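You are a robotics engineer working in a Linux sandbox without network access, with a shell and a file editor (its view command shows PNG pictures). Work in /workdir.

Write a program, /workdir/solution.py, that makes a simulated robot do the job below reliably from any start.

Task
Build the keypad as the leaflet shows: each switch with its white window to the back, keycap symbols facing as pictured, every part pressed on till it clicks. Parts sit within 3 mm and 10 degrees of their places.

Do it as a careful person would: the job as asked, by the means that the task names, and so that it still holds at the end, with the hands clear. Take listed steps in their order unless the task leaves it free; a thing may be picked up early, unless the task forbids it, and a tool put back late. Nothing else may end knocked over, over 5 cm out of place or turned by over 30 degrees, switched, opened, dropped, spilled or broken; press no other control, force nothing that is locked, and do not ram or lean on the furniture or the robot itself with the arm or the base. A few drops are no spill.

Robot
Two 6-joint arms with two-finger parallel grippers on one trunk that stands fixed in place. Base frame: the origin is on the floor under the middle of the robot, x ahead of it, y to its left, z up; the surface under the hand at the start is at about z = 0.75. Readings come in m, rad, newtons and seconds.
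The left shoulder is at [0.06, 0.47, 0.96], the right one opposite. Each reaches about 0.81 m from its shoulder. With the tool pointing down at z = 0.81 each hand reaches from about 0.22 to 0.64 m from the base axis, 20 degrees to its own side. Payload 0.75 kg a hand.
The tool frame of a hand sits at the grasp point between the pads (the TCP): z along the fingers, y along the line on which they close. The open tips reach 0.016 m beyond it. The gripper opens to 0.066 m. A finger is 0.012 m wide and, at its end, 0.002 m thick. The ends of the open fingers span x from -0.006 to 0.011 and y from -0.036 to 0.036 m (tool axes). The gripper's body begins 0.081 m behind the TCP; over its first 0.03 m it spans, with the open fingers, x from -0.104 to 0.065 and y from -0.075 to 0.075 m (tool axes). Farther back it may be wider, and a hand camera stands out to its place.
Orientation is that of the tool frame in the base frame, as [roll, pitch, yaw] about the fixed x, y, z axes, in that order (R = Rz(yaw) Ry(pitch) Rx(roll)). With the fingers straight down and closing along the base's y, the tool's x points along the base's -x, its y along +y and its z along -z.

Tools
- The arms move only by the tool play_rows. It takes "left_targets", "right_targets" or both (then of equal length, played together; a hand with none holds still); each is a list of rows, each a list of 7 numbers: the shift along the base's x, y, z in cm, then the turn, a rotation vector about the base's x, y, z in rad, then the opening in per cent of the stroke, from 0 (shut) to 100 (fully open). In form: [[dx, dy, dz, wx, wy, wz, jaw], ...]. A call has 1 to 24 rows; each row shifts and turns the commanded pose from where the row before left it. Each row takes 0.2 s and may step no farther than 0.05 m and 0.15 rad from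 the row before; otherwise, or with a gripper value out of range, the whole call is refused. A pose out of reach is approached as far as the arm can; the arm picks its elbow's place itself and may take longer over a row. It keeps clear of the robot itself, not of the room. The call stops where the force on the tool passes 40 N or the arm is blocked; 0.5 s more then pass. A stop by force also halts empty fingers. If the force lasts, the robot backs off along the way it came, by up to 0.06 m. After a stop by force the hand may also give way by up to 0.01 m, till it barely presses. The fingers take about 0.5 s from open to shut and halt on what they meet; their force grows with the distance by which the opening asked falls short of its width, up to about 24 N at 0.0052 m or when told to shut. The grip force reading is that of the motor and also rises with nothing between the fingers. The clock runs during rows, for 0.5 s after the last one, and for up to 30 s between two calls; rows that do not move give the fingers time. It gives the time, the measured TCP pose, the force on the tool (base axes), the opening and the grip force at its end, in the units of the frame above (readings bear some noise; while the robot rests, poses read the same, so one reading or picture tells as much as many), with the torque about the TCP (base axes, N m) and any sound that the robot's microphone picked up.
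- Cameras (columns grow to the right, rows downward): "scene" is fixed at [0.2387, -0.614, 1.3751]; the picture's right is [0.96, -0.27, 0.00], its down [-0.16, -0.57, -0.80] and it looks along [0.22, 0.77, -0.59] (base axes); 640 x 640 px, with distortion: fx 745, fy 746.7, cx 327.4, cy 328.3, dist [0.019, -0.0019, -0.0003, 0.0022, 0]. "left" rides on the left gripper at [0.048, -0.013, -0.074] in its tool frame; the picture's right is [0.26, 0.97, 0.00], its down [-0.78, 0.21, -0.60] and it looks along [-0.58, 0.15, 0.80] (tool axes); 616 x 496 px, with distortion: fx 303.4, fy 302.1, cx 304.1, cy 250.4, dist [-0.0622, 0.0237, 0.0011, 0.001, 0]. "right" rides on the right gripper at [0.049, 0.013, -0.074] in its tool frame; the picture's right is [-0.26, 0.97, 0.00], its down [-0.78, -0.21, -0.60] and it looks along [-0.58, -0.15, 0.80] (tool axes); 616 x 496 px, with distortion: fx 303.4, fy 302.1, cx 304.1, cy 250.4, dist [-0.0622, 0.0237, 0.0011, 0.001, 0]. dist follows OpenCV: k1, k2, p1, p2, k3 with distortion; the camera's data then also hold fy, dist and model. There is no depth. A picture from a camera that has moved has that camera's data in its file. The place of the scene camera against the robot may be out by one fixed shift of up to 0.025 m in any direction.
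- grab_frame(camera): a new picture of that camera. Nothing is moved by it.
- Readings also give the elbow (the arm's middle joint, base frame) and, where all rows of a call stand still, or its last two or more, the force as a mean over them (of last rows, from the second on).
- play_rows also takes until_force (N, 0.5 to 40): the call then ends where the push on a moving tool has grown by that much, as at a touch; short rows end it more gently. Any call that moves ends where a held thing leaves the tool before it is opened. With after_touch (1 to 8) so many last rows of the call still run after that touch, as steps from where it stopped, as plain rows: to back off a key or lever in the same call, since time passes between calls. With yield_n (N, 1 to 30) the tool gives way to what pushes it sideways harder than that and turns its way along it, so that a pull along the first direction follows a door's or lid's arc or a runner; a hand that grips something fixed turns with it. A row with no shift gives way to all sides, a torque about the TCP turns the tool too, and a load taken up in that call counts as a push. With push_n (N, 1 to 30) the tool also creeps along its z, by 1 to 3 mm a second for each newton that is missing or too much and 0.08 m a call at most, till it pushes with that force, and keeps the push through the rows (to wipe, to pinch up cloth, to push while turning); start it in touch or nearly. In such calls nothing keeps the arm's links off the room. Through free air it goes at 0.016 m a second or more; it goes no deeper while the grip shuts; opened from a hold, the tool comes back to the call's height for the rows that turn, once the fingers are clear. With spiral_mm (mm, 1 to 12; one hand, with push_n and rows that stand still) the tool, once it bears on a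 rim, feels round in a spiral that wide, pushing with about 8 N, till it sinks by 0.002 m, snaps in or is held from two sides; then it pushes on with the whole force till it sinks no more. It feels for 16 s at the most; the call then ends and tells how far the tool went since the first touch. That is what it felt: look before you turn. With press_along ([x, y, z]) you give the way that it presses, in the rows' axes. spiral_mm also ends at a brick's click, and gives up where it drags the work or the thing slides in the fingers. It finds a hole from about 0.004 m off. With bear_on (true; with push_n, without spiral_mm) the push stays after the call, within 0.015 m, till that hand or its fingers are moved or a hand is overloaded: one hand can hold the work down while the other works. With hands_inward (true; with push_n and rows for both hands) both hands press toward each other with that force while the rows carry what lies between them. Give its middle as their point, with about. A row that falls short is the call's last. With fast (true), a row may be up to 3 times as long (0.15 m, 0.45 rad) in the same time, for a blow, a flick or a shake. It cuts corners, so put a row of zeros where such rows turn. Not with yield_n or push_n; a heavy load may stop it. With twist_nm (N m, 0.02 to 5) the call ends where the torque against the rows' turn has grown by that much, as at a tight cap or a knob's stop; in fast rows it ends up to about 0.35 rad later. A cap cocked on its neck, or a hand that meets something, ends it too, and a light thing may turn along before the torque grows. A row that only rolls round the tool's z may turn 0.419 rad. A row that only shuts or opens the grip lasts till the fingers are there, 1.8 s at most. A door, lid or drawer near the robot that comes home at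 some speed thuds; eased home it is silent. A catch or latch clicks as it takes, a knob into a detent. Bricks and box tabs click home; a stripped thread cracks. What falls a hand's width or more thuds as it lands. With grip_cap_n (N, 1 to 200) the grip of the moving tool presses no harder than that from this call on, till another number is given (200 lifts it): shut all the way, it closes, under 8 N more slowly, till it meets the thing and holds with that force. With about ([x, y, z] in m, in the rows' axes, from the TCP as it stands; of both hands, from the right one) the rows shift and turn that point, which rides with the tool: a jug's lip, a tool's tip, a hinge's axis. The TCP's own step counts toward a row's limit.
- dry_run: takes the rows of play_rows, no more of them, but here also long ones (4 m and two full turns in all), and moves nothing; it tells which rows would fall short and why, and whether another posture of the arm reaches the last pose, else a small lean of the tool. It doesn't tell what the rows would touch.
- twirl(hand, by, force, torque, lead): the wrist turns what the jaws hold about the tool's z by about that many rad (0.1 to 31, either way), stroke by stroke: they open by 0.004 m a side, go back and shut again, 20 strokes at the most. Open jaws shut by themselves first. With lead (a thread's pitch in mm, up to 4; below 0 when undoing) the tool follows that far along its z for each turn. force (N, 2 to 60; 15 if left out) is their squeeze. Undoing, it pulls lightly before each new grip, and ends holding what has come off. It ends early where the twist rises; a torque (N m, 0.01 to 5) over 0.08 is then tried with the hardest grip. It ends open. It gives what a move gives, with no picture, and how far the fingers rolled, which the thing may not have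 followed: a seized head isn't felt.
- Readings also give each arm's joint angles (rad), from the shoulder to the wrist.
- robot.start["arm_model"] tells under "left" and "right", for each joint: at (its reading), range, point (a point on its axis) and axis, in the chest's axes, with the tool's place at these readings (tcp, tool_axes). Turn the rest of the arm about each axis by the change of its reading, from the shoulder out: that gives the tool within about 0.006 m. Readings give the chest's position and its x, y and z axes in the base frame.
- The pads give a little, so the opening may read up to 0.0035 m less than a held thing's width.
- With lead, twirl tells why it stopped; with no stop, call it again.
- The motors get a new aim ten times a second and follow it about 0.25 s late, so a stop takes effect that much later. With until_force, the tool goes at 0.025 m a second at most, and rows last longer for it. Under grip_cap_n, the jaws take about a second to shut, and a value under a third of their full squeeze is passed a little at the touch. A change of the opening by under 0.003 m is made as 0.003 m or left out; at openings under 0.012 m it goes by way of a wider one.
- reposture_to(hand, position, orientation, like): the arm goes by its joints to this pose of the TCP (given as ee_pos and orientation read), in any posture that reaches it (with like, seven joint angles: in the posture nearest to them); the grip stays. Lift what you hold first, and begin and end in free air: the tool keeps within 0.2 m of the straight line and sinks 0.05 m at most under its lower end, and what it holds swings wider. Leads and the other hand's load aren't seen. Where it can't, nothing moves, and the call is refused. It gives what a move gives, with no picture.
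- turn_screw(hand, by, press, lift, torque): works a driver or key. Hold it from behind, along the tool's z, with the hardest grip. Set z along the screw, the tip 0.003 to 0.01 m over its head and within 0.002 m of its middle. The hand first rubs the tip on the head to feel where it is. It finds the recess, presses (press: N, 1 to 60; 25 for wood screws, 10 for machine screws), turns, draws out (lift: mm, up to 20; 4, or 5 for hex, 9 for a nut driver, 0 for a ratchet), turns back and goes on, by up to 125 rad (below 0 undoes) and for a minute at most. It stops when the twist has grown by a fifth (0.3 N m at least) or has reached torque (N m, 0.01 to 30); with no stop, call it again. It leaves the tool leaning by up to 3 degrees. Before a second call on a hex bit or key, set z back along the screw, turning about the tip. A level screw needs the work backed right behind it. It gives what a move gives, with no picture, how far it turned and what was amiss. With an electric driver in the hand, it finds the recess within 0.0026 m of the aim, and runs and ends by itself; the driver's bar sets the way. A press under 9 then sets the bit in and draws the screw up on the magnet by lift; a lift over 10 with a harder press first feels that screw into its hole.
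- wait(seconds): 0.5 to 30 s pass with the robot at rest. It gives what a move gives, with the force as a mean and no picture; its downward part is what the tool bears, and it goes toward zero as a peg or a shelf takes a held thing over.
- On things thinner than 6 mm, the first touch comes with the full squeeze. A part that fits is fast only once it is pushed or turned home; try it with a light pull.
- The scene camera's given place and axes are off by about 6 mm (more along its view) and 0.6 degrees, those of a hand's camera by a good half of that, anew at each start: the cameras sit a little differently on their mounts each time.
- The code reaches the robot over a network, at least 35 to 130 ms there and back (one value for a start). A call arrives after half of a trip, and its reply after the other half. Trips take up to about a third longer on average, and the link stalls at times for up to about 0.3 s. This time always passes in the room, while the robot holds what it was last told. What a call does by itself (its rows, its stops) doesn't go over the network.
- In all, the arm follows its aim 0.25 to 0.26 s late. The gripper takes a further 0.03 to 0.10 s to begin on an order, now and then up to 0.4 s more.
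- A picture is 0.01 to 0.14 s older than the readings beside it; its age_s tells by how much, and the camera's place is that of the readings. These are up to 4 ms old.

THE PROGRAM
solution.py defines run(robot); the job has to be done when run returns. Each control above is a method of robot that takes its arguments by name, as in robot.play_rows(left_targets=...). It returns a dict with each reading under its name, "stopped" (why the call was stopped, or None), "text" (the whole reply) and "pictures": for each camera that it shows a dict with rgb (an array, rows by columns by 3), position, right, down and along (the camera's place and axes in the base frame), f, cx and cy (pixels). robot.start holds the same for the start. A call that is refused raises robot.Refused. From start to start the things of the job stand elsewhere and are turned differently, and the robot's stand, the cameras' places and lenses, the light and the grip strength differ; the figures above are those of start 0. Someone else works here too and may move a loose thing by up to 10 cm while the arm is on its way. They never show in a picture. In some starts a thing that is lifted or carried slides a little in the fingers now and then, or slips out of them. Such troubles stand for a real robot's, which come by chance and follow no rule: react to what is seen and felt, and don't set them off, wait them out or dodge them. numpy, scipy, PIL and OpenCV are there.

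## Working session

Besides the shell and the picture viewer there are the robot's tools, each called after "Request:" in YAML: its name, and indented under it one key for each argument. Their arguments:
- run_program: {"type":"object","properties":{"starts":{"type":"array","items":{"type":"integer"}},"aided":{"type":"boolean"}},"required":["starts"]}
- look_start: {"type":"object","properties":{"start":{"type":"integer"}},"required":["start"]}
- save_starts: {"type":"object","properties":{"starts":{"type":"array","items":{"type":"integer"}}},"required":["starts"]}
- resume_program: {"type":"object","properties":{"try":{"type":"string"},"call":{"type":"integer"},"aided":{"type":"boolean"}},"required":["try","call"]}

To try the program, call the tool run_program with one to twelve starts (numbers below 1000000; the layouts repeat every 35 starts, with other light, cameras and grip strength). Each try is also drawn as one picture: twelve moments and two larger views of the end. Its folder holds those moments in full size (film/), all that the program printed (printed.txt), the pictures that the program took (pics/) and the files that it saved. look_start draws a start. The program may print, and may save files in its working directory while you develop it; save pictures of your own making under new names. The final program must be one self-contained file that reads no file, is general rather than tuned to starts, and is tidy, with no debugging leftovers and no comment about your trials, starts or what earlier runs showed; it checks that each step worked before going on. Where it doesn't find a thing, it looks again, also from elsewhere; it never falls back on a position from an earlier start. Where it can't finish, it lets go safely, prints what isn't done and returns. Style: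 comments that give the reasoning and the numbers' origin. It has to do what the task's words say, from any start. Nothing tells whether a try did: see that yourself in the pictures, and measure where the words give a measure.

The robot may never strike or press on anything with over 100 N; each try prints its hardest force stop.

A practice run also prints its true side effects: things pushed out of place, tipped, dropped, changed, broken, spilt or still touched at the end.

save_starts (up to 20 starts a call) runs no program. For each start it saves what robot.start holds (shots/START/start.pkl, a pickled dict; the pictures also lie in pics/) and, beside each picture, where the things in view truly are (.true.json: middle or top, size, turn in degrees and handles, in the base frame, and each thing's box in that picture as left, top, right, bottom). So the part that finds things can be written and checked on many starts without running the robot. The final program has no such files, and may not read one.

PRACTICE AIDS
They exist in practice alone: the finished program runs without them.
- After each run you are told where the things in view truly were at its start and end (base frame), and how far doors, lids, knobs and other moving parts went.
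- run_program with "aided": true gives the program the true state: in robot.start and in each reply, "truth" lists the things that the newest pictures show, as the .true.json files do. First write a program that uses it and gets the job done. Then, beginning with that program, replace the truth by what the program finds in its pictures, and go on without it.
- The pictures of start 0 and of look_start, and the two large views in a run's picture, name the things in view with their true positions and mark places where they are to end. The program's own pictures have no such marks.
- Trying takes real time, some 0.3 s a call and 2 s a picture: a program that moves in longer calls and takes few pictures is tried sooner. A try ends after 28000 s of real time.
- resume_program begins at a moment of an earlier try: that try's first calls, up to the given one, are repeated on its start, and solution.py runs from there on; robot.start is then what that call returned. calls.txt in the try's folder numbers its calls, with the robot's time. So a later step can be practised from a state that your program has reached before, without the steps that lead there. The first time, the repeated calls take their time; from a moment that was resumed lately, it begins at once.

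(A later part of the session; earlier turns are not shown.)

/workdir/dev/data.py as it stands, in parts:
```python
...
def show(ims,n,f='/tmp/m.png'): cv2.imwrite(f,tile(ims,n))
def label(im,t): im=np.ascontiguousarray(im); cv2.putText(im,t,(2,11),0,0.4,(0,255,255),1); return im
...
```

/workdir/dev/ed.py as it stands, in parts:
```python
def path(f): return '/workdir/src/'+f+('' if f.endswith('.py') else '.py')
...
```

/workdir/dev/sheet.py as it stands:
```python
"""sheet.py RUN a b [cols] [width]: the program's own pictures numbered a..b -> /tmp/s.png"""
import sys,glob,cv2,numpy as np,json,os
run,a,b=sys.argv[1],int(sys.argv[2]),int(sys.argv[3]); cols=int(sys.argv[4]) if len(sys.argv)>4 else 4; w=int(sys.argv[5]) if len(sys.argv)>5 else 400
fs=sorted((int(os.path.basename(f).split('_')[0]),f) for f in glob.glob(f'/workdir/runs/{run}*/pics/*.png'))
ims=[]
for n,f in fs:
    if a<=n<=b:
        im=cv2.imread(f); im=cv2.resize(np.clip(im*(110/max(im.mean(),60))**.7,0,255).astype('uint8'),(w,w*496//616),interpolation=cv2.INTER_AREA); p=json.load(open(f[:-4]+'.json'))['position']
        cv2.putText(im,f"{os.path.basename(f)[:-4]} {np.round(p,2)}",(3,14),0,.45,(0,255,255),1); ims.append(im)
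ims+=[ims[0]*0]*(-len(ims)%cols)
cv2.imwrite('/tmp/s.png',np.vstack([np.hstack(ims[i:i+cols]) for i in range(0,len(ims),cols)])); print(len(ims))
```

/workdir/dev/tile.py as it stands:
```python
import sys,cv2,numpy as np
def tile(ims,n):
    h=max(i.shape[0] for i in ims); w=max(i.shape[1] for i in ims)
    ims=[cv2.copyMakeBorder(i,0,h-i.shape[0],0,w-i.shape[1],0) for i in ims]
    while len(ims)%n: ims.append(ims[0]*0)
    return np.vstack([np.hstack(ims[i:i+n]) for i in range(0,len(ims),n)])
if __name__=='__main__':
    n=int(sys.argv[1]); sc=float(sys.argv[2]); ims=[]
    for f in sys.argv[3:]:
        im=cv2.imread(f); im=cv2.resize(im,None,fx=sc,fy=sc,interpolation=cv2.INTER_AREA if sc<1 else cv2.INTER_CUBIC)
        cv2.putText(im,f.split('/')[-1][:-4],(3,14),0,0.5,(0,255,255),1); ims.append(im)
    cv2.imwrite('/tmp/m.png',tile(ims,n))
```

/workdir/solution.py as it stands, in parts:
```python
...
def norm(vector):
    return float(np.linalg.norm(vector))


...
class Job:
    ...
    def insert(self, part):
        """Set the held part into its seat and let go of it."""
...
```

Request:
run_program:
  starts: [201,236,209,210,211,212,213,214,215,216,217,218]

```text
start 201: the program ran to its end; ended at 798 s after 559 calls; force stops 0; side effects: none; picture: runs/058_start201/film.png
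truly, at the start (base frame, m): keypad case middle [0.468, 0.079, 0.767], turned 28.0 degrees; blue key switch middle [0.327, 0.179, 0.759], turned -160.0 degrees; orange key switch middle [0.569, 0.34, 0.759], turned -103.0 degrees; purple key switch middle [0.364, 0.138, 0.759], turned 142.0 degrees; yellow keycap middle [0.59, 0.1, 0.755], turned -98.0 degrees; green keycap middle [0.598, -0.086, 0.755], turned 72.0 degrees; red keycap middle [0.288, -0.013, 0.755], turned 96.0 degrees; volume knob middle [0.35, -0.001, 0.758], turned 95.0 degrees; keycap rack middle [0.499, -0.07, 0.755], turned -90.0 degrees; switch rack middle [0.499, 0.25, 0.755], turned -90.0 degrees; fuse middle [0.507, -0.253, 0.77], turned -90.0 degrees; preamp valve middle [0.577, -0.253, 0.789], turned -90.0 degrees; preamp valve middle [0.577, -0.305, 0.789], turned -90.0 degrees; power valve middle [0.649, -0.253, 0.8], turned -90.0 degrees; pilot lamp lens middle [0.507, -0.357, 0.778], turned -90.0 degrees; valve rack middle [0.577, -0.305, 0.76], turned -90.0 degrees
truly, at the end (base frame, m): keypad case middle [0.496, 0.376, 0.767], turned 19.0 degrees; blue key switch middle [0.46, 0.363, 0.773], turned 18.0 degrees; orange key switch middle [0.478, 0.369, 0.773], turned 18.0 degrees; purple key switch middle [0.496, 0.376, 0.773], turned 19.0 degrees; yellow keycap middle [0.46, 0.363, 0.784], turned 19.0 degrees; green keycap middle [0.478, 0.369, 0.784], turned 19.0 degrees; red keycap middle [0.496, 0.376, 0.784], turned 19.0 degrees; volume knob middle [0.53, 0.387, 0.782], turned 168.0 degrees; red patch lead middle [0.435, 0.547, 0.754]; pilot lamp lens middle [0.507, -0.357, 0.778], turned -90.0 degrees; amplifier chassis middle [0.567, -0.59, 0.815], turned -90.0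 degrees; fuse cap middle [0.507, -0.305, 0.78], turned -90.0 degrees; preamp valve middle [0.577, -0.357, 0.789], turned -90.0 degrees; pedalboard middle [0.57, 0.72, 0.797], turned -90.0 degrees; fuse middle [0.507, -0.253, 0.77], turned -90.0 degrees; preamp valve middle [0.577, -0.305, 0.789], turned -90.0 degrees
Setback: the blue switch does not go in
Setback: stopped in row 5 (left hand): the held thing left the tool; the commanded pose is now the measured one
Setback: the blue switch is not seen to be home
Setback: stopped in row 9 (left hand): the held thing left the tool; the commanded pose is now the measured one
The keypad is built.

start 236: the program ran to its end; ended at 753 s after 500 calls; force stops 0; side effects: none; picture: runs/058_start236/film.png
truly, at the start (base frame, m): keypad case middle [0.468, 0.079, 0.767], turned 28.0 degrees; blue key switch middle [0.327, 0.179, 0.759], turned -160.0 degrees; orange key switch middle [0.569, 0.341, 0.759], turned -103.0 degrees; purple key switch middle [0.363, 0.138, 0.759], turned 143.0 degrees; yellow keycap middle [0.59, 0.1, 0.755], turned -98.0 degrees; green keycap middle [0.598, -0.086, 0.755], turned 72.0 degrees; red keycap middle [0.288, -0.013, 0.755], turned 96.0 degrees; volume knob middle [0.35, -0.001, 0.758], turned 95.0 degrees; switch rack middle [0.499, 0.25, 0.755], turned -90.0 degrees; keycap rack middle [0.499, -0.07, 0.755], turned -90.0 degrees; yellow power lead middle [0.333, 0.547, 0.752]; red patch lead middle [0.435, 0.547, 0.754]; fuse middle [0.507, -0.253, 0.77], turned -90.0 degrees; leaflet middle [0.731, 0.206, 0.883], turned -92.0 degrees; fuse cap middle [0.507, -0.305, 0.78], turned -90.0 degrees; jack plug middle [0.405, 0.639, 0.757], turned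 0.0 degrees
truly, at the end (base frame, m): keypad case middle [0.489, 0.387, 0.767], turned 6.0 degrees; blue key switch middle [0.451, 0.384, 0.773], turned 5.0 degrees; orange key switch middle [0.47, 0.385, 0.773], turned 6.0 degrees; purple key switch middle [0.489, 0.387, 0.773], turned 5.0 degrees; yellow keycap middle [0.451, 0.384, 0.784], turned 6.0 degrees; green keycap middle [0.47, 0.385, 0.784], turned 6.0 degrees; red keycap middle [0.489, 0.387, 0.784], turned 6.0 degrees; volume knob middle [0.525, 0.391, 0.782], turned 156.0 degrees; yellow power lead middle [0.333, 0.547, 0.752]; red patch lead middle [0.435, 0.547, 0.754]; jack plug middle [0.405, 0.639, 0.757], turned 0.0 degrees; power plug middle [0.303, 0.662, 0.755], turned 0.0 degrees; power plug middle [0.363, 0.662, 0.755], turned 0.0 degrees; jack plug middle [0.465, 0.639, 0.757], turned 0.0 degrees; amplifier chassis middle [0.567, -0.59, 0.815], turned -90.0 degrees; switch rack middle [0.499, 0.25, 0.755], turned -90.0 degrees
Setback: the orange switch does not go in
Setback: stopped in row 18 (left hand): the held thing left the tool; the commanded pose is now the measured one
The keypad is built.

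start 209: the program ran to its end; ended at 657 s after 446 calls; force stops 0; side effects: none; picture: runs/058_start209/film.png
truly, at the start (base frame, m): keypad case middle [0.387, -0.028, 0.767], turned -45.0 degrees; blue key switch middle [0.318, 0.075, 0.759], turned -139.0 degrees; orange key switch middle [0.548, 0.149, 0.759], turned 161.0 degrees; purple key switch middle [0.49, 0.007, 0.759], turned 103.0 degrees; yellow keycap middle [0.53, 0.016, 0.755], turned -140.0 degrees; green keycap middle [0.282, -0.002, 0.755], turned -61.0 degrees; red keycap middle [0.482, -0.055, 0.755], turned -160.0 degrees; volume knob middle [0.37, -0.172, 0.762], turned -50.0 degrees; keycap rack middle [0.449, -0.22, 0.755], turned -90.0 degrees; switch rack middle [0.449, 0.1, 0.755], turned -90.0 degrees; red patch lead middle [0.385, 0.397, 0.754]; yellow power lead middle [0.283, 0.397, 0.752]; leaflet middle [0.672, -0.093, 0.883], turned -92.0 degrees; jack plug middle [0.415, 0.489, 0.757], turned 0.0 degrees; jack plug middle [0.355, 0.489, 0.757], turned 0.0 degrees; fuse middle [0.457, -0.403, 0.77], turned -90.0 degrees
truly, at the end (base frame, m): keypad case middle [0.421, 0.227, 0.767], turned -11.0 degrees; yellow keycap middle [0.384, 0.234, 0.784], turned -10.0 degrees; green keycap middle [0.402, 0.23, 0.784], turned -10.0 degrees; red keycap middle [0.421, 0.227, 0.784], turned -10.0 degrees; volume knob middle [0.456, 0.22, 0.782], turned -115.0 degrees; yellow power lead middle [0.283, 0.397, 0.752]; pilot lamp lens middle [0.457, -0.507, 0.778], turned -90.0 degrees; fuse cap middle [0.457, -0.455, 0.78], turned -90.0 degrees; red patch lead middle [0.385, 0.397, 0.754]; pedalboard middle [0.52, 0.57, 0.797], turned -90.0 degrees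; fuse middle [0.457, -0.403, 0.77], turned -90.0 degrees; preamp valve middle [0.527, -0.507, 0.789], turned -90.0 degrees; preamp valve middle [0.527, -0.455, 0.789], turned -90.0 degrees; preamp valve middle [0.527, -0.403, 0.789], turned -90.0 degrees; valve rack middle [0.527, -0.455, 0.76], turned -90.0 degrees; rectifier valve middle [0.599, -0.455, 0.804], turned -90.0 degrees
The keypad is built.

start 210: the program ran to its end; ended at 679 s after 557 calls; force stops 0; side effects: none; picture: runs/058_start210/film.png
truly, at the start (base frame, m): keypad case middle [0.423, 0.095, 0.767], turned -49.0 degrees; blue key switch middle [0.516, 0.027, 0.759], turned -1.0 degrees; orange key switch middle [0.544, 0.165, 0.759], turned -64.0 degrees; purple key switch middle [0.41, 0.323, 0.759], turned 172.0 degrees; yellow keycap middle [0.615, -0.129, 0.755], turned 49.0 degrees; green keycap middle [0.439, 0.238, 0.755], turned 171.0 degrees; red keycap middle [0.304, -0.143, 0.755], turned 27.0 degrees; volume knob middle [0.529, 0.219, 0.767], turned 104.0 degrees; keycap rack middle [0.499, -0.07, 0.755], turned -90.0 degrees; fuse middle [0.507, -0.253, 0.77], turned -90.0 degrees; switch rack middle [0.531, 0.249, 0.755], turned -96.0 degrees; fuse cap middle [0.507, -0.305, 0.78], turned -90.0 degrees; preamp valve middle [0.577, -0.253, 0.789], turned -90.0 degrees; pilot lamp lens middle [0.507, -0.357, 0.778], turned -90.0 degrees; preamp valve middle [0.577, -0.305, 0.789], turned -90.0 degrees; valve rack middle [0.577, -0.305, 0.76], turned -90.0 degrees
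truly, at the end (base frame, m): keypad case middle [0.512, 0.361, 0.767], turned 1.0 degrees; yellow keycap middle [0.474, 0.36, 0.784], turned 2.0 degrees; green keycap middle [0.493, 0.361, 0.784], turned 1.0 degrees; red keycap middle [0.512, 0.361, 0.784], turned 1.0 degrees; volume knob middle [0.548, 0.362, 0.782], turned 136.0 degrees; yellow power lead middle [0.333, 0.547, 0.752]; red patch lead middle [0.435, 0.547, 0.754]; pilot lamp lens middle [0.507, -0.357, 0.778], turned -90.0 degrees; fuse cap middle [0.507, -0.305, 0.78], turned -90.0 degrees; amplifier chassis middle [0.567, -0.59, 0.815], turned -90.0 degrees; preamp valve middle [0.577, -0.357, 0.789], turned -90.0 degrees; fuse middle [0.507, -0.253, 0.77], turned -90.0 degrees; preamp valve middle [0.577, -0.305, 0.789], turned -90.0 degrees; pedalboard middle [0.57, 0.72, 0.797], turned -90.0 degrees; valve rack middle [0.577, -0.305, 0.76], turned -90.0 degrees; preamp valve middle [0.577, -0.253, 0.789], turned -90.0 degrees
Setback: the orange switch has turned in the fingers
The keypad is built.

start 211: the program ran to its end; ended at 557 s after 374 calls; force stops 0; side effects: none; picture: runs/058_start211/film.png
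truly, at the start (base frame, m): keypad case middle [0.427, 0.09, 0.767], turned -56.0 degrees; blue key switch middle [0.315, 0.241, 0.759], turned 41.0 degrees; orange key switch middle [0.311, 0.006, 0.759], turned 63.0 degrees; purple key switch middle [0.318, 0.354, 0.759], turned 168.0 degrees; yellow keycap middle [0.549, -0.026, 0.755], turned -25.0 degrees; green keycap middle [0.508, 0.235, 0.76], turned -83.0 degrees; red keycap middle [0.467, -0.149, 0.755], turned -68.0 degrees; volume knob middle [0.36, 0.244, 0.767], turned 172.0 degrees; switch rack middle [0.429, 0.241, 0.755], turned -105.0 degrees; leaflet middle [0.677, 0.183, 0.883], turned -89.0 degrees; keycap rack middle [0.449, -0.07, 0.755], turned -90.0 degrees; fuse middle [0.457, -0.253, 0.77], turned -90.0 degrees; fuse cap middle [0.457, -0.305, 0.78], turned -90.0 degrees; preamp valve middle [0.527, -0.253, 0.789], turned -90.0 degrees; red patch lead middle [0.385, 0.547, 0.754]; preamp valve middle [0.527, -0.305, 0.789], turned -90.0 degrees
truly, at the end (base frame, m): keypad case middle [0.265, 0.104, 0.767], turned -74.0 degrees; yellow keycap middle [0.255, 0.14, 0.784], turned -74.0 degrees; green keycap middle [0.26, 0.122, 0.784], turned -74.0 degrees; red keycap middle [0.265, 0.104, 0.784], turned -74.0 degrees; volume knob middle [0.275, 0.069, 0.782], turned 131.0 degrees; yellow power lead middle [0.283, 0.547, 0.752]; red patch lead middle [0.385, 0.547, 0.754]; pilot lamp lens middle [0.457, -0.357, 0.778], turned -90.0 degrees; amplifier chassis middle [0.517, -0.59, 0.815], turned -90.0 degrees; fuse cap middle [0.457, -0.305, 0.78], turned -90.0 degrees; preamp valve middle [0.527, -0.357, 0.789], turned -90.0 degrees; preamp valve middle [0.527, -0.305, 0.789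], turned -90.0 degrees; pedalboard middle [0.52, 0.72, 0.797], turned -90.0 degrees; fuse middle [0.457, -0.253, 0.77], turned -90.0 degrees; valve rack middle [0.527, -0.305, 0.76], turned -90.0 degrees; power valve middle [0.599, -0.357, 0.8], turned -90.0 degrees
Setback: the green cap was not gripped
The keypad is built.

start 212: the program ran to its end; ended at 604 s after 502 calls; force stops 0; side effects: none; picture: runs/058_start212/film.png
truly, at the start (base frame, m): keypad case middle [0.386, 0.039, 0.767], turned -29.0 degrees; blue key switch middle [0.442, 0.139, 0.759], turned -34.0 degrees; orange key switch middle [0.563, 0.086, 0.759], turned -84.0 degrees; purple key switch middle [0.309, 0.12, 0.759], turned 135.0 degrees; yellow keycap middle [0.531, -0.108, 0.755], turned -158.0 degrees; green keycap middle [0.461, 0.192, 0.764], turned 49.0 degrees; red keycap middle [0.426, -0.102, 0.764], turned 68.0 degrees; volume knob middle [0.488, 0.066, 0.758], turned 27.0 degrees; keycap rack middle [0.404, -0.106, 0.755], turned -67.0 degrees; switch rack middle [0.467, 0.243, 0.755], turned -58.0 degrees; fuse middle [0.457, -0.303, 0.77], turned -90.0 degrees; fuse cap middle [0.457, -0.355, 0.78], turned -90.0 degrees; preamp valve middle [0.527, -0.303, 0.789], turned -90.0 degrees; leaflet middle [0.702, 0.005, 0.883], turned -95.0 degrees; preamp valve middle [0.527, -0.355, 0.789], turned -90.0 degrees
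truly, at the end (base frame, m): keypad case middle [0.348, 0.173, 0.767], turned -75.0 degrees; yellow keycap middle [0.338, 0.21, 0.784], turned -75.0 degrees; green keycap middle [0.343, 0.192, 0.784], turned -76.0 degrees; red keycap middle [0.348, 0.173, 0.784], turned -75.0 degrees; volume knob middle [0.357, 0.139, 0.782], turned -163.0 degrees; yellow power lead middle [0.283, 0.497, 0.752]; red patch lead middle [0.385, 0.497, 0.754]; pilot lamp lens middle [0.457, -0.407, 0.778], turned -90.0 degrees; fuse cap middle [0.457, -0.355, 0.78], turned -90.0 degrees; preamp valve middle [0.527, -0.407, 0.789], turned -90.0 degrees; amplifier chassis middle [0.517, -0.64, 0.815], turned -90.0 degrees; pedalboard middle [0.52, 0.67, 0.797], turned -90.0 degrees; preamp valve middle [0.527, -0.355, 0.789], turned -90.0 degrees; fuse middle [0.457, -0.303, 0.77], turned -90.0 degrees; valve rack middle [0.527, -0.355, 0.76], turned -90.0 degrees; preamp valve middle [0.527, -0.303, 0.789], turned -90.0 degrees
Setback: the orange switch is no longer there
Setback: the purple switch slipped out
Setback: stopped in row 8 (right hand): the held thing left the tool; the commanded pose is now the measured one
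The keypad is built.

start 213: the program ran to its end; ended at 627 s after 426 calls; force stops 0; side effects: none; picture: runs/058_start213/film.png
truly, at the start (base frame, m): keypad case middle [0.43, 0.06, 0.767], turned 125.0 degrees; blue key switch middle [0.274, 0.317, 0.759], turned -54.0 degrees; orange key switch middle [0.296, 0.163, 0.759], turned 126.0 degrees; purple key switch middle [0.509, 0.263, 0.759], turned -46.0 degrees; yellow keycap middle [0.469, -0.146, 0.755], turned 144.0 degrees; green keycap middle [0.512, 0.111, 0.755], turned 172.0 degrees; red keycap middle [0.305, 0.043, 0.755], turned 108.0 degrees; volume knob middle [0.408, 0.156, 0.758], turned 39.0 degrees; keycap rack middle [0.399, -0.07, 0.755], turned -90.0 degrees; fuse middle [0.407, -0.253, 0.77], turned -90.0 degrees; fuse cap middle [0.407, -0.305, 0.78], turned -90.0 degrees; power valve middle [0.549, -0.253, 0.8], turned -90.0 degrees; switch rack middle [0.399, 0.25, 0.755], turned -90.0 degrees; valve rack middle [0.477, -0.305, 0.76], turned -90.0 degrees; pilot lamp lens middle [0.407, -0.357, 0.778], turned -90.0 degrees; rectifier valve middle [0.549, -0.305, 0.804], turned -90.0 degrees
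truly, at the end (base frame, m): keypad case middle [0.322, 0.124, 0.767], turned 63.0 degrees; purple key switch middle [0.323, 0.124, 0.773], turned 64.0 degrees; yellow keycap middle [0.305, 0.09, 0.784], turned 64.0 degrees; green keycap middle [0.314, 0.107, 0.784], turned 64.0 degrees; red keycap middle [0.323, 0.124, 0.784], turned 63.0 degrees; volume knob middle [0.339, 0.156, 0.782], turned -46.0 degrees; amplifier chassis middle [0.467, -0.59, 0.815], turned -90.0 degrees; pilot lamp lens middle [0.407, -0.357, 0.778], turned -90.0 degrees; preamp valve middle [0.477, -0.357, 0.789], turned -90.0 degrees; fuse cap middle [0.407, -0.305, 0.78], turned -90.0 degrees; pedalboard middle [0.47, 0.72, 0.797], turned -90.0 degrees; preamp valve middle [0.477, -0.305, 0.789], turned -90.0 degrees; power valve middle [0.549, -0.357, 0.8], turned -90.0 degrees; switch rack middle [0.399, 0.25, 0.755], turned -90.0 degrees; fuse middle [0.407, -0.253, 0.77], turned -90.0 degrees; valve rack middle [0.477, -0.305, 0.76], turned -90.0 degrees
The keypad is built.

start 214: the program ran to its end; ended at 597 s after 469 calls; force stops 0; side effects: none; picture: runs/058_start214/film.png
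truly, at the start (base frame, m): keypad case middle [0.476, 0.043, 0.767], turned -66.0 degrees; blue key switch middle [0.557, -0.049, 0.759], turned -50.0 degrees; orange key switch middle [0.386, 0.129, 0.759], turned 112.0 degrees; purple key switch middle [0.429, 0.31, 0.759], turned 142.0 degrees; yellow keycap middle [0.4, 0.027, 0.755], turned -107.0 degrees; green keycap middle [0.598, -0.021, 0.755], turned 106.0 degrees; red keycap middle [0.371, -0.101, 0.755], turned -82.0 degrees; volume knob middle [0.557, 0.096, 0.758], turned 47.0 degrees; keycap rack middle [0.499, -0.12, 0.755], turned -90.0 degrees; switch rack middle [0.499, 0.2, 0.755], turned -90.0 degrees; fuse middle [0.507, -0.303, 0.77], turned -90.0 degrees; fuse cap middle [0.507, -0.355, 0.78], turned -90.0 degrees; preamp valve middle [0.577, -0.303, 0.789], turned -90.0 degrees; preamp valve middle [0.577, -0.355, 0.789], turned -90.0 degrees; pilot lamp lens middle [0.507, -0.407, 0.778], turned -90.0 degrees; yellow power lead middle [0.333, 0.497, 0.752]
truly, at the end (base frame, m): keypad case middle [0.466, 0.357, 0.767], turned 148.0 degrees; purple key switch middle [0.466, 0.357, 0.773], turned 148.0 degrees; yellow keycap middle [0.498, 0.337, 0.784], turned 148.0 degrees; green keycap middle [0.482, 0.347, 0.784], turned 148.0 degrees; red keycap middle [0.466, 0.357, 0.784], turned 148.0 degrees; volume knob middle [0.436, 0.376, 0.782], turned -168.0 degrees; yellow power lead middle [0.333, 0.497, 0.752]; red patch lead middle [0.435, 0.497, 0.754]; pilot lamp lens middle [0.507, -0.407, 0.778], turned -90.0 degrees; fuse cap middle [0.507, -0.355, 0.78], turned -90.0 degrees; preamp valve middle [0.577, -0.407, 0.789], turned -90.0 degrees; pedalboard middle [0.57,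 0.67, 0.797], turned -90.0 degrees; fuse middle [0.507, -0.303, 0.77], turned -90.0 degrees; amplifier chassis middle [0.567, -0.64, 0.815], turned -90.0 degrees; preamp valve middle [0.577, -0.355, 0.789], turned -90.0 degrees; valve rack middle [0.577, -0.355, 0.76], turned -90.0 degrees
The keypad is built.

start 215: the program ran to its end; ended at 657 s after 523 calls; force stops 0; side effects: none; picture: runs/058_start215/film.png
truly, at the start (base frame, m): keypad case middle [0.491, -0.114, 0.767], turned -17.0 degrees; blue key switch middle [0.4, 0.136, 0.759], turned 17.0 degrees; orange key switch middle [0.618, -0.082, 0.759], turned 81.0 degrees; purple key switch middle [0.36, -0.139, 0.759], turned 100.0 degrees; yellow keycap middle [0.338, -0.102, 0.755], turned 36.0 degrees; green keycap middle [0.29, -0.01, 0.755], turned -145.0 degrees; red keycap middle [0.511, -0.038, 0.755], turned -178.0 degrees; volume knob middle [0.35, -0.229, 0.758], turned -2.0 degrees; keycap rack middle [0.499, -0.27, 0.755], turned -90.0 degrees; fuse middle [0.507, -0.453, 0.77], turned -90.0 degrees; preamp valve middle [0.577, -0.453, 0.789], turned -90.0 degrees; fuse cap middle [0.507, -0.505, 0.78], turned -90.0 degrees; preamp valve middle [0.577, -0.505, 0.789], turned -90.0 degrees; power valve middle [0.649, -0.453, 0.8], turned -90.0 degrees; valve rack middle [0.577, -0.505, 0.76], turned -90.0 degrees; pilot lamp lens middle [0.507, -0.557, 0.778], turned -90.0 degrees
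truly, at the end (base frame, m): keypad case middle [0.334, -0.167, 0.767], turned -1.0 degrees; blue key switch middle [0.296, -0.166, 0.773], turned -1.0 degrees; orange key switch middle [0.315, -0.167, 0.773], turned -1.0 degrees; purple key switch middle [0.334, -0.167, 0.773], turned -1.0 degrees; yellow keycap middle [0.296, -0.166, 0.784], turned -1.0 degrees; green keycap middle [0.315, -0.167, 0.784], turned -2.0 degrees; red keycap middle [0.334, -0.167, 0.784], turned -1.0 degrees; volume knob middle [0.37, -0.168, 0.782], turned -30.0 degrees; fuse cap middle [0.507, -0.505, 0.78], turned -90.0 degrees; pilot lamp lens middle [0.507, -0.557, 0.778], turned -90.0 degrees; fuse middle [0.507, -0.453, 0.77], turned -90.0 degrees; pedalboard middle [0.57, 0.52, 0.797], turned -90.0 degrees; preamp valve middle [0.577, -0.505, 0.789], turned -90.0 degrees; preamp valve middle [0.577, -0.453, 0.789], turned -90.0 degrees; preamp valve middle [0.577, -0.557, 0.789], turned -90.0 degrees; valve rack middle [0.577, -0.505, 0.76], turned -90.0 degrees
Setback: stopped in row 13 (right hand): the held thing left the tool; the commanded pose is now the measured one
The keypad is built.

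start 216: the program ran to its end; ended at 693 s after 477 calls; force stops 0; side effects: none; picture: runs/058_start216/film.png
truly, at the start (base frame, m): keypad case middle [0.432, 0.068, 0.767], turned 71.0 degrees; blue key switch middle [0.562, 0.142, 0.759], turned 41.0 degrees; orange key switch middle [0.348, 0.042, 0.759], turned -42.0 degrees; purple key switch middle [0.546, 0.319, 0.759], turned -31.0 degrees; yellow keycap middle [0.581, -0.113, 0.755], turned -151.0 degrees; green keycap middle [0.306, -0.021, 0.755], turned 167.0 degrees; red keycap middle [0.564, -0.042, 0.755], turned -100.0 degrees; volume knob middle [0.538, 0.043, 0.758], turned -92.0 degrees; keycap rack middle [0.449, -0.12, 0.755], turned -90.0 degrees; fuse middle [0.457, -0.303, 0.77], turned -90.0 degrees; switch rack middle [0.449, 0.2, 0.755], turned -90.0 degrees; preamp valve middle [0.527, -0.303, 0.789], turned -90.0 degrees; fuse cap middle [0.457, -0.355, 0.78], turned -90.0 degrees; preamp valve middle [0.527, -0.355, 0.789], turned -90.0 degrees; power valve middle [0.599, -0.303, 0.8], turned -90.0 degrees; pilot lamp lens middle [0.457, -0.407, 0.778], turned -90.0 degrees
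truly, at the end (base frame, m): keypad case middle [0.444, 0.332, 0.767], turned 3.0 degrees; yellow keycap middle [0.406, 0.33, 0.784], turned 4.0 degrees; green keycap middle [0.425, 0.331, 0.784], turned 3.0 degrees; red keycap middle [0.444, 0.332, 0.784], turned 3.0 degrees; volume knob middle [0.48, 0.335, 0.782], turned 169.0 degrees; yellow power lead middle [0.283, 0.497, 0.752]; red patch lead middle [0.385, 0.497, 0.754]; jack plug middle [0.355, 0.589, 0.757], turned 0.0 degrees; power plug middle [0.313, 0.612, 0.755], turned 0.0 degrees; power plug middle [0.253, 0.612, 0.755], turned 0.0 degrees; jack plug middle [0.415, 0.589, 0.757], turned 0.0 degrees; pilot lamp lens middle [0.457, -0.407, 0.778], turned -90.0 degrees; fuse cap middle [0.457, -0.355, 0.78], turned -90.0 degrees; preamp valve middle [0.527, -0.407, 0.789], turned -90.0 degrees; amplifier chassis middle [0.517, -0.64, 0.815], turned -90.0 degrees; pedalboard middle [0.52, 0.67, 0.797], turned -90.0 degrees
Setback: stopped in row 7 (right hand): the held thing left the tool; the commanded pose is now the measured one
The keypad is built.

start 217: the program ran to its end; ended at 930 s after 630 calls; force stops 0; side effects: none; picture: runs/058_start217/film.png
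truly, at the start (base frame, m): keypad case middle [0.444, 0.088, 0.767], turned -19.0 degrees; blue key switch middle [0.279, 0.114, 0.759], turned -115.0 degrees; orange key switch middle [0.237, 0.126, 0.759], turned 78.0 degrees; purple key switch middle [0.494, 0.231, 0.759], turned -40.0 degrees; yellow keycap middle [0.43, -0.105, 0.764], turned -121.0 degrees; green keycap middle [0.347, 0.119, 0.755], turned 22.0 degrees; red keycap middle [0.477, -0.019, 0.764], turned 112.0 degrees; volume knob middle [0.288, 0.053, 0.758], turned -121.0 degrees; keycap rack middle [0.434, -0.056, 0.755], turned -82.0 degrees; switch rack middle [0.399, 0.25, 0.755], turned -90.0 degrees; fuse middle [0.407, -0.253, 0.77], turned -90.0 degrees; preamp valve middle [0.477, -0.253, 0.789], turned -90.0 degrees; fuse cap middle [0.407, -0.305, 0.78], turned -90.0 degrees; preamp valve middle [0.477, -0.305, 0.789], turned -90.0 degrees; power valve middle [0.549, -0.253, 0.8], turned -90.0 degrees; valve rack middle [0.477, -0.305, 0.76], turned -90.0 degrees
truly, at the end (base frame, m): keypad case middle [0.298, -0.084, 0.767], turned -95.0 degrees; purple key switch middle [0.298, -0.084, 0.773], turned -95.0 degrees; yellow keycap middle [0.302, -0.046, 0.784], turned -95.0 degrees; green keycap middle [0.3, -0.065, 0.784], turned -95.0 degrees; red keycap middle [0.298, -0.084, 0.784], turned -96.0 degrees; volume knob middle [0.295, -0.12, 0.782], turned 41.0 degrees; yellow power lead middle [0.233, 0.547, 0.752]; pilot lamp lens middle [0.407, -0.357, 0.778], turned -90.0 degrees; amplifier chassis middle [0.467, -0.59, 0.815], turned -90.0 degrees; preamp valve middle [0.477, -0.357, 0.789], turned -90.0 degrees; fuse cap middle [0.407, -0.305, 0.78], turned -90.0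 degrees; preamp valve middle [0.477, -0.305, 0.789], turned -90.0 degrees; power valve middle [0.549, -0.357, 0.8], turned -90.0 degrees; pedalboard middle [0.47, 0.72, 0.797], turned -90.0 degrees; fuse middle [0.407, -0.253, 0.77], turned -90.0 degrees; valve rack middle [0.477, -0.305, 0.76], turned -90.0 degrees
Setback: the purple switch does not come to hand
Setback: the purple switch is no longer there
The keypad is built.

start 218: the program ran to its end; ended at 943 s after 607 calls; force stops 0; side effects: none; picture: runs/058_start218/film.png
truly, at the start (base frame, m): keypad case middle [0.482, 0.019, 0.767], turned -56.0 degrees; blue key switch middle [0.46, -0.089, 0.759], turned 22.0 degrees; orange key switch middle [0.336, 0.247, 0.759], turned -166.0 degrees; purple key switch middle [0.47, 0.257, 0.758], turned -15.0 degrees; yellow keycap middle [0.508, -0.159, 0.764], turned 62.0 degrees; green keycap middle [0.372, -0.092, 0.755], turned -93.0 degrees; red keycap middle [0.497, -0.246, 0.755], turned -167.0 degrees; volume knob middle [0.548, -0.085, 0.758], turned 118.0 degrees; keycap rack middle [0.449, -0.17, 0.755], turned -90.0 degrees; preamp valve middle [0.527, -0.353, 0.789], turned -90.0 degrees; preamp valve middle [0.527, -0.405, 0.789], turned -90.0 degrees; power valve middle [0.599, -0.353, 0.8], turned -90.0 degrees; pilot lamp lens middle [0.457, -0.457, 0.778], turned -90.0 degrees; valve rack middle [0.527, -0.405, 0.76], turned -90.0 degrees; rectifier valve middle [0.599, -0.405, 0.804], turned -90.0 degrees; preamp valve middle [0.527, -0.457, 0.789], turned -90.0 degrees
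truly, at the end (base frame, m): keypad case middle [0.319, 0.076, 0.767], turned -74.0 degrees; green keycap middle [0.313, 0.095, 0.784], turned -74.0 degrees; red keycap middle [0.319, 0.076, 0.784], turned -74.0 degrees; volume knob middle [0.328, 0.042, 0.782], turned 63.0 degrees; pilot lamp lens middle [0.457, -0.457, 0.778], turned -90.0 degrees; fuse cap middle [0.457, -0.405, 0.78], turned -90.0 degrees; preamp valve middle [0.527, -0.457, 0.789], turned -90.0 degrees; fuse middle [0.457, -0.353, 0.77], turned -90.0 degrees; pedalboard middle [0.52, 0.62, 0.797], turned -90.0 degrees; preamp valve middle [0.527, -0.405, 0.789], turned -90.0 degrees; preamp valve middle [0.527, -0.353, 0.789], turned -90.0 degrees; valve rack middle [0.527, -0.405, 0.76], turned -90.0 degrees; power valve middle [0.599, -0.457, 0.8], turned -90.0 degrees; amplifier chassis middle [0.517, -0.69, 0.815], turned -90.0 degrees; rectifier valve middle [0.599, -0.405, 0.804], turned -90.0 degrees; power valve middle [0.599, -0.353, 0.8], turned -90.0 degrees
Setback: a finger lands on something beside the purple switch
Setback: stopped in row 3 (left hand): the held thing left the tool; the commanded pose is now the measured one
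Setback: stopped in row 10 (left hand): the held thing left the tool; the commanded pose is now the measured one
Setback: stopped in row 12 (left hand): the held thing left the tool; the commanded pose is now the measured one
Setback: stopped in row 21 (left hand): the held thing left the tool; the commanded pose is now the measured one
The keypad is built.
```

```bash
cd /workdir; cat dev/proof.py; python dev/proof.py 058
```

```text
"""proof.py RUN: for each try, the three switches before the caps go on, and the end."""
import sys,os; sys.path.insert(0,'/workdir/dev')
from data import *
def blob(hsv,lo,hi):
    m=((hsv[...,0]>=lo)&(hsv[...,0]<=hi)&(hsv[...,1]>45)&(hsv[...,2]>35)).astype('uint8')
    m=cv2.morphologyEx(m,cv2.MORPH_OPEN,np.ones((3,3)))
    n,_,st,c=cv2.connectedComponentsWithStats(m)
    return [(st[k,4],c[k]) for k in range(1,n) if st[k,4]>150]
def crop(im,c,h=125):
    o=cv2.getRectSubPix(im,(2*h,2*h),tuple(map(float,c))); o=(255*np.clip(o/np.percentile(o,99),0,1)**.75).astype('uint8'); return cv2.resize(o,(270,270),interpolation=cv2.INTER_CUBIC)
A=[];B=[]
for d in sorted(glob.glob(f'/workdir/runs/{sys.argv[1]}_start*')):
    fs=sorted(glob.glob(d+'/pics/*.png'),key=lambda f:int(os.path.basename(f).split('_')[0])); best=(0,None,None); pairs=[]
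    for f in fs[3:]:
        im=cv2.imread(f); hsv=cv2.cvtColor(cv2.GaussianBlur(im,(0,0),1),cv2.COLOR_BGR2HSV)
        for a,ca in blob(hsv,103,122):
            for b,cb in blob(hsv,124,168):
                s=min(a,b)**.5; g=np.linalg.norm(ca-cb)
                if 2*s<g<4.2*s and max(a,b)<2*min(a,b): pairs.append((s,im,(ca+cb)/2))
    big=[p for p in pairs if p[0]>.75*max(q[0] for q in pairs)]
    s,im,c=big[-1] if big else (0,im*0+1,(9,9)); A.append(label(crop(im,c),d[-3:]))
    im=cv2.imread(fs[-1]); hsv=cv2.cvtColor(im,cv2.COLOR_BGR2HSV); g=blob(hsv,50,85)
    c=(max(g,key=lambda x:x[0])[1]+[306,170])/2 if g else [306,170]
    B.append(label(crop(im,c,150),d[-3:]))
o=[]
for k in range(0,len(A),5): o+=A[k:k+5]+[A[0]*0]*(5-len(A[k:k+5]))+B[k:k+5]+[A[0]*0]*(5-len(A[k:k+5]))
show(o,5,'/tmp/m.png')
```

View /tmp/m.png

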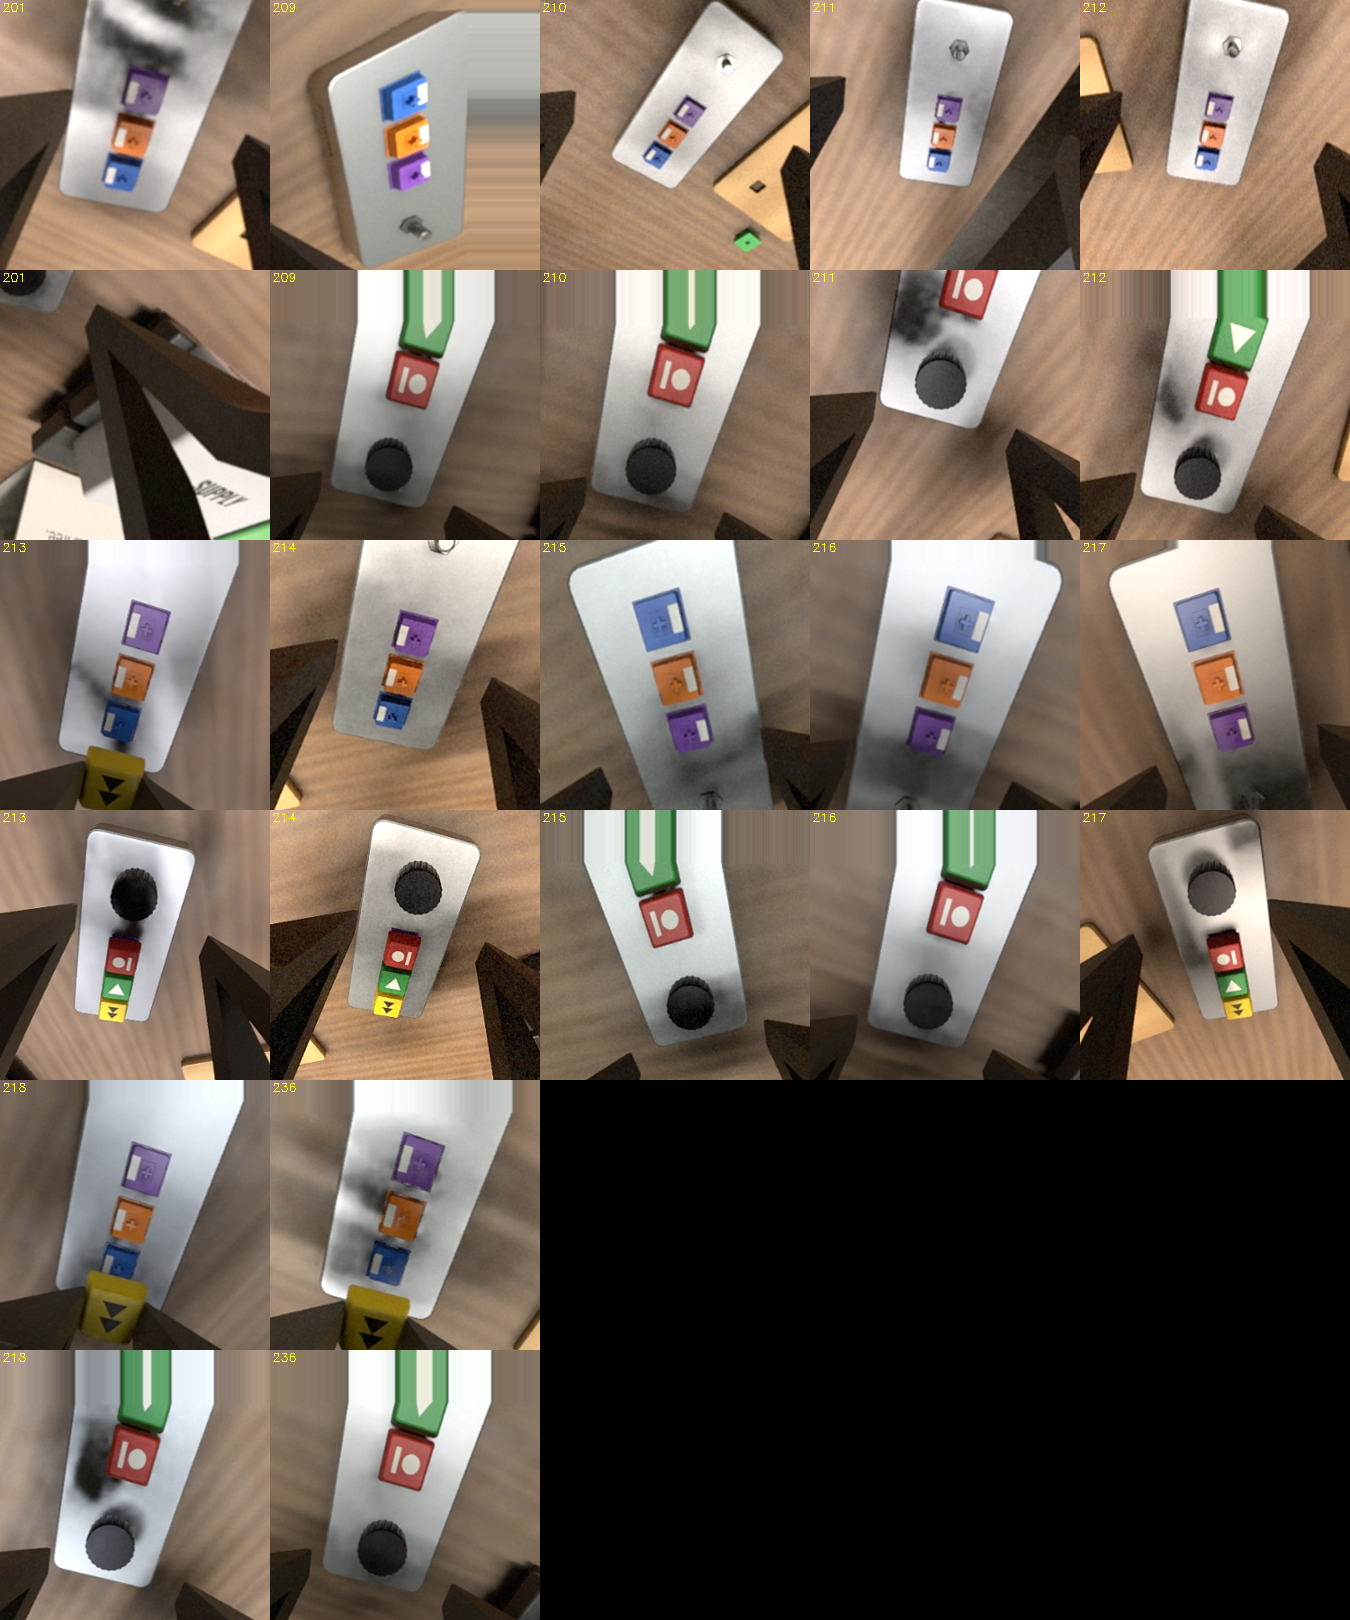

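```bash
cd /workdir; ls runs/058_start218/film; ls runs/058_start218/pics | grep png | sort -n | tail -14
```

```text
00_0s.png
01_43s.png
02_74s.png
03_115s.png
04_167s.png
05_209s.png
06_298s.png
07_372s.png
08_517s.png
09_730s.png
10_814s.png
11_943s.png
595_left.png
599_right.png
603_right.png
605_right.png
607_right.png
621_right.png
625_left.png
627_left.png
639_left.png
641_left.png
644_left.png
647_left.png
650_left.png
657_left.png
```

View /workdir/runs/058_start218/film.png

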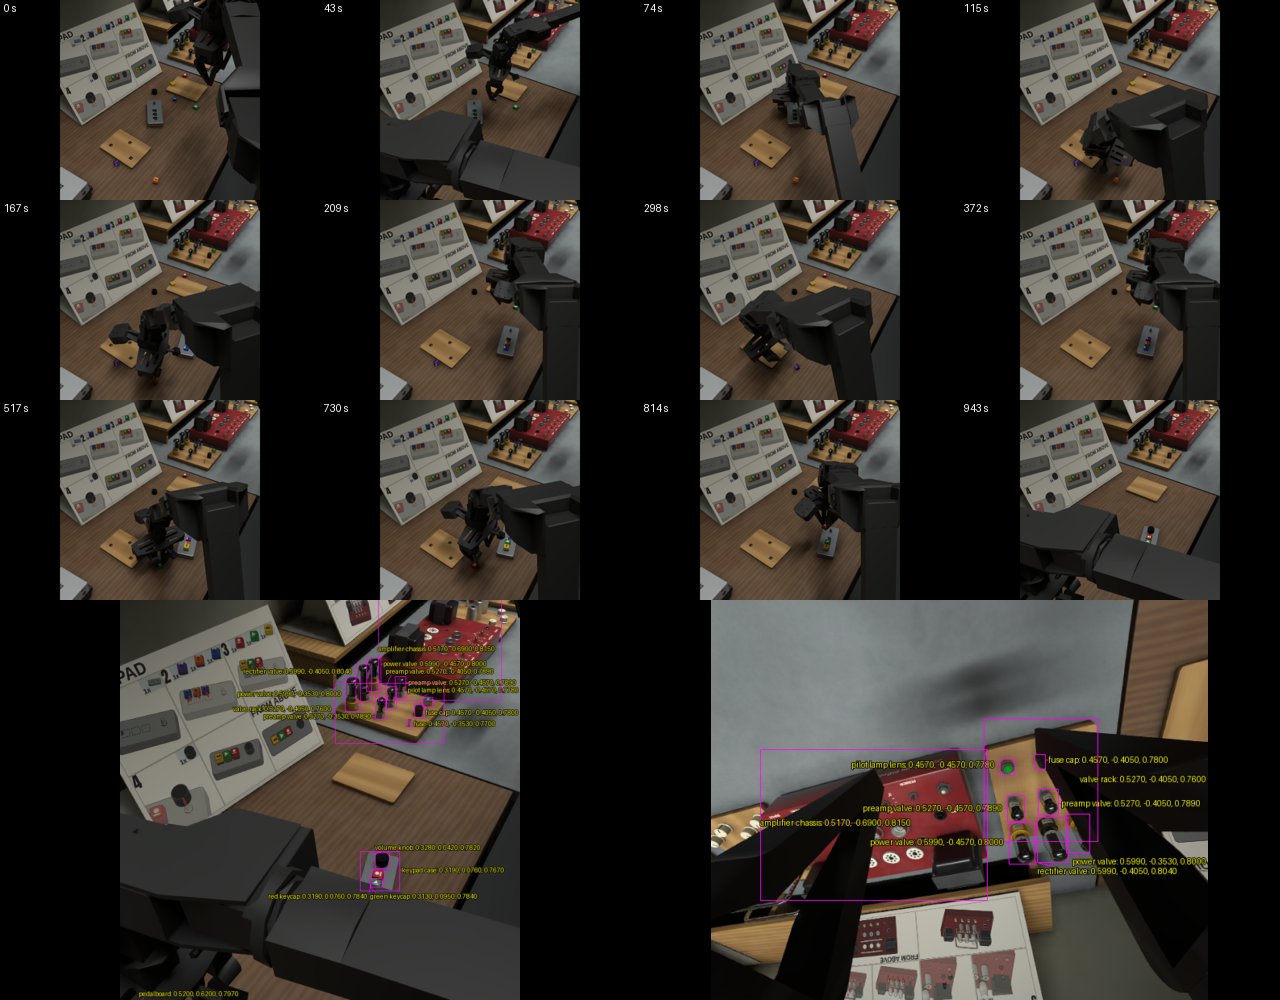

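```bash
cd /workdir; python dev/sheet.py 058_start218 639 657 3 560
```

```text
6
```

View /tmp/s.png

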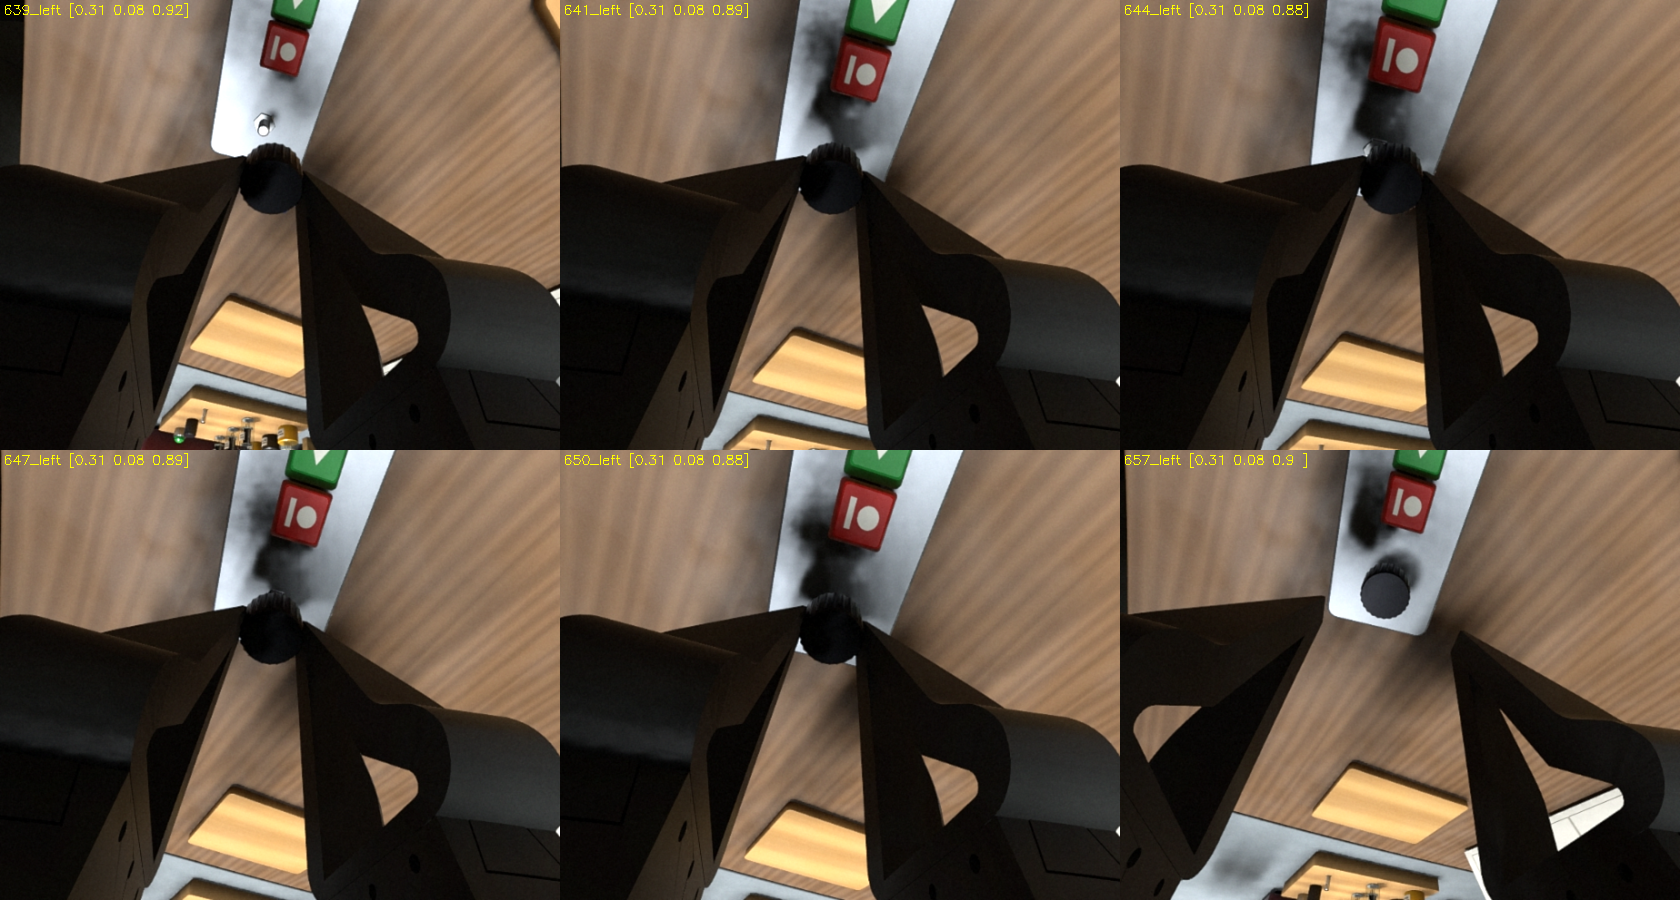

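```bash
cd /workdir; cat > dev/proof2.py <<'E'
"""proof2.py RUN [starts]: for each try, the three switches before the caps go on, and the last picture with all three caps."""
import sys,os; sys.path.insert(0,'/workdir/dev')
from data import *
def blob(hsv,lo,hi,s=45,least=110):
    h=hsv[...,0]; m=(((h>=lo)&(h<=hi) if lo<hi else (h>=lo)|(h<=hi))&(hsv[...,1]>s)&(hsv[...,2]>30)).astype('uint8')
    m=cv2.morphologyEx(m,cv2.MORPH_OPEN,np.ones((3,3)))
    n,_,st,c=cv2.connectedComponentsWithStats(m)
    return [(st[k,4],c[k]) for k in range(1,n) if least<st[k,4]<9000]
def crop(im,c,h):
    h=int(h); o=cv2.getRectSubPix(cv2.copyMakeBorder(im,200,200,200,200,0),(2*h,2*h),tuple(map(float,c+200))); o=(255*np.clip(o/np.percentile(o,99),0,1)**.75).astype('uint8'); return cv2.resize(o,(230,230),interpolation=cv2.INTER_CUBIC)
A=[];B=[]
for d in sorted(glob.glob(f'/workdir/runs/{sys.argv[1]}_start*')):
    if sys.argv[2:] and d[-3:] not in sys.argv[2:]: continue
    fs=sorted(glob.glob(d+'/pics/*.png'),key=lambda f:int(os.path.basename(f).split('_')[0])); pairs=[]; caps=[]
    for f in fs[3:]:
        im=cv2.imread(f); hsv=cv2.cvtColor(cv2.GaussianBlur(im,(0,0),1),cv2.COLOR_BGR2HSV)
        for a,ca in blob(hsv,103,122):
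            for b,cb in blob(hsv,124,168):
                s=min(a,b)**.5; g=np.linalg.norm(ca-cb)
                if 2*s<g<4.2*s and max(a,b)<2*min(a,b): pairs.append((s,im,(ca+cb)/2,g))
        for a,ca in blob(hsv,21,34,130):
            for b,cb in blob(hsv,170,5,110):
                g=np.linalg.norm(ca-cb)
                if g<5*min(a,b)**.5 and (ca[1]<300) and any(np.linalg.norm(c-(ca+cb)/2)<.15*g for _,c in blob(hsv,50,85)): caps.append((im,(ca+cb)/2,g,os.path.basename(f)[:3]))
    big=[p for p in pairs if p[0]>.75*max(q[0] for q in pairs)]
    s,im,c,g=big[-1] if big else (0,im*0+1,np.array([9,9]),40); A.append(label(crop(im,c,1.3*g),d[-3:]))
    im,c,g,n=caps[-1] if caps else (im*0+1,np.array([9,9]),40,'-'); B.append(label(crop(im,c,1.5*g),d[-3:]+' '+n+'/'+os.path.basename(fs[-1])[:3]))
o=[]
for k in range(0,len(A),6): o+=A[k:k+6]+[A[0]*0]*(6-len(A[k:k+6]))+B[k:k+6]+[A[0]*0]*(6-len(A[k:k+6]))
show(o,6,'/tmp/m.png')
E
python dev/proof2.py 058 218 201 209 210 215 216; cp /tmp/m.png /tmp/p58.png; cmp solution.py dev/good6.py && echo same
```

```text
same
```

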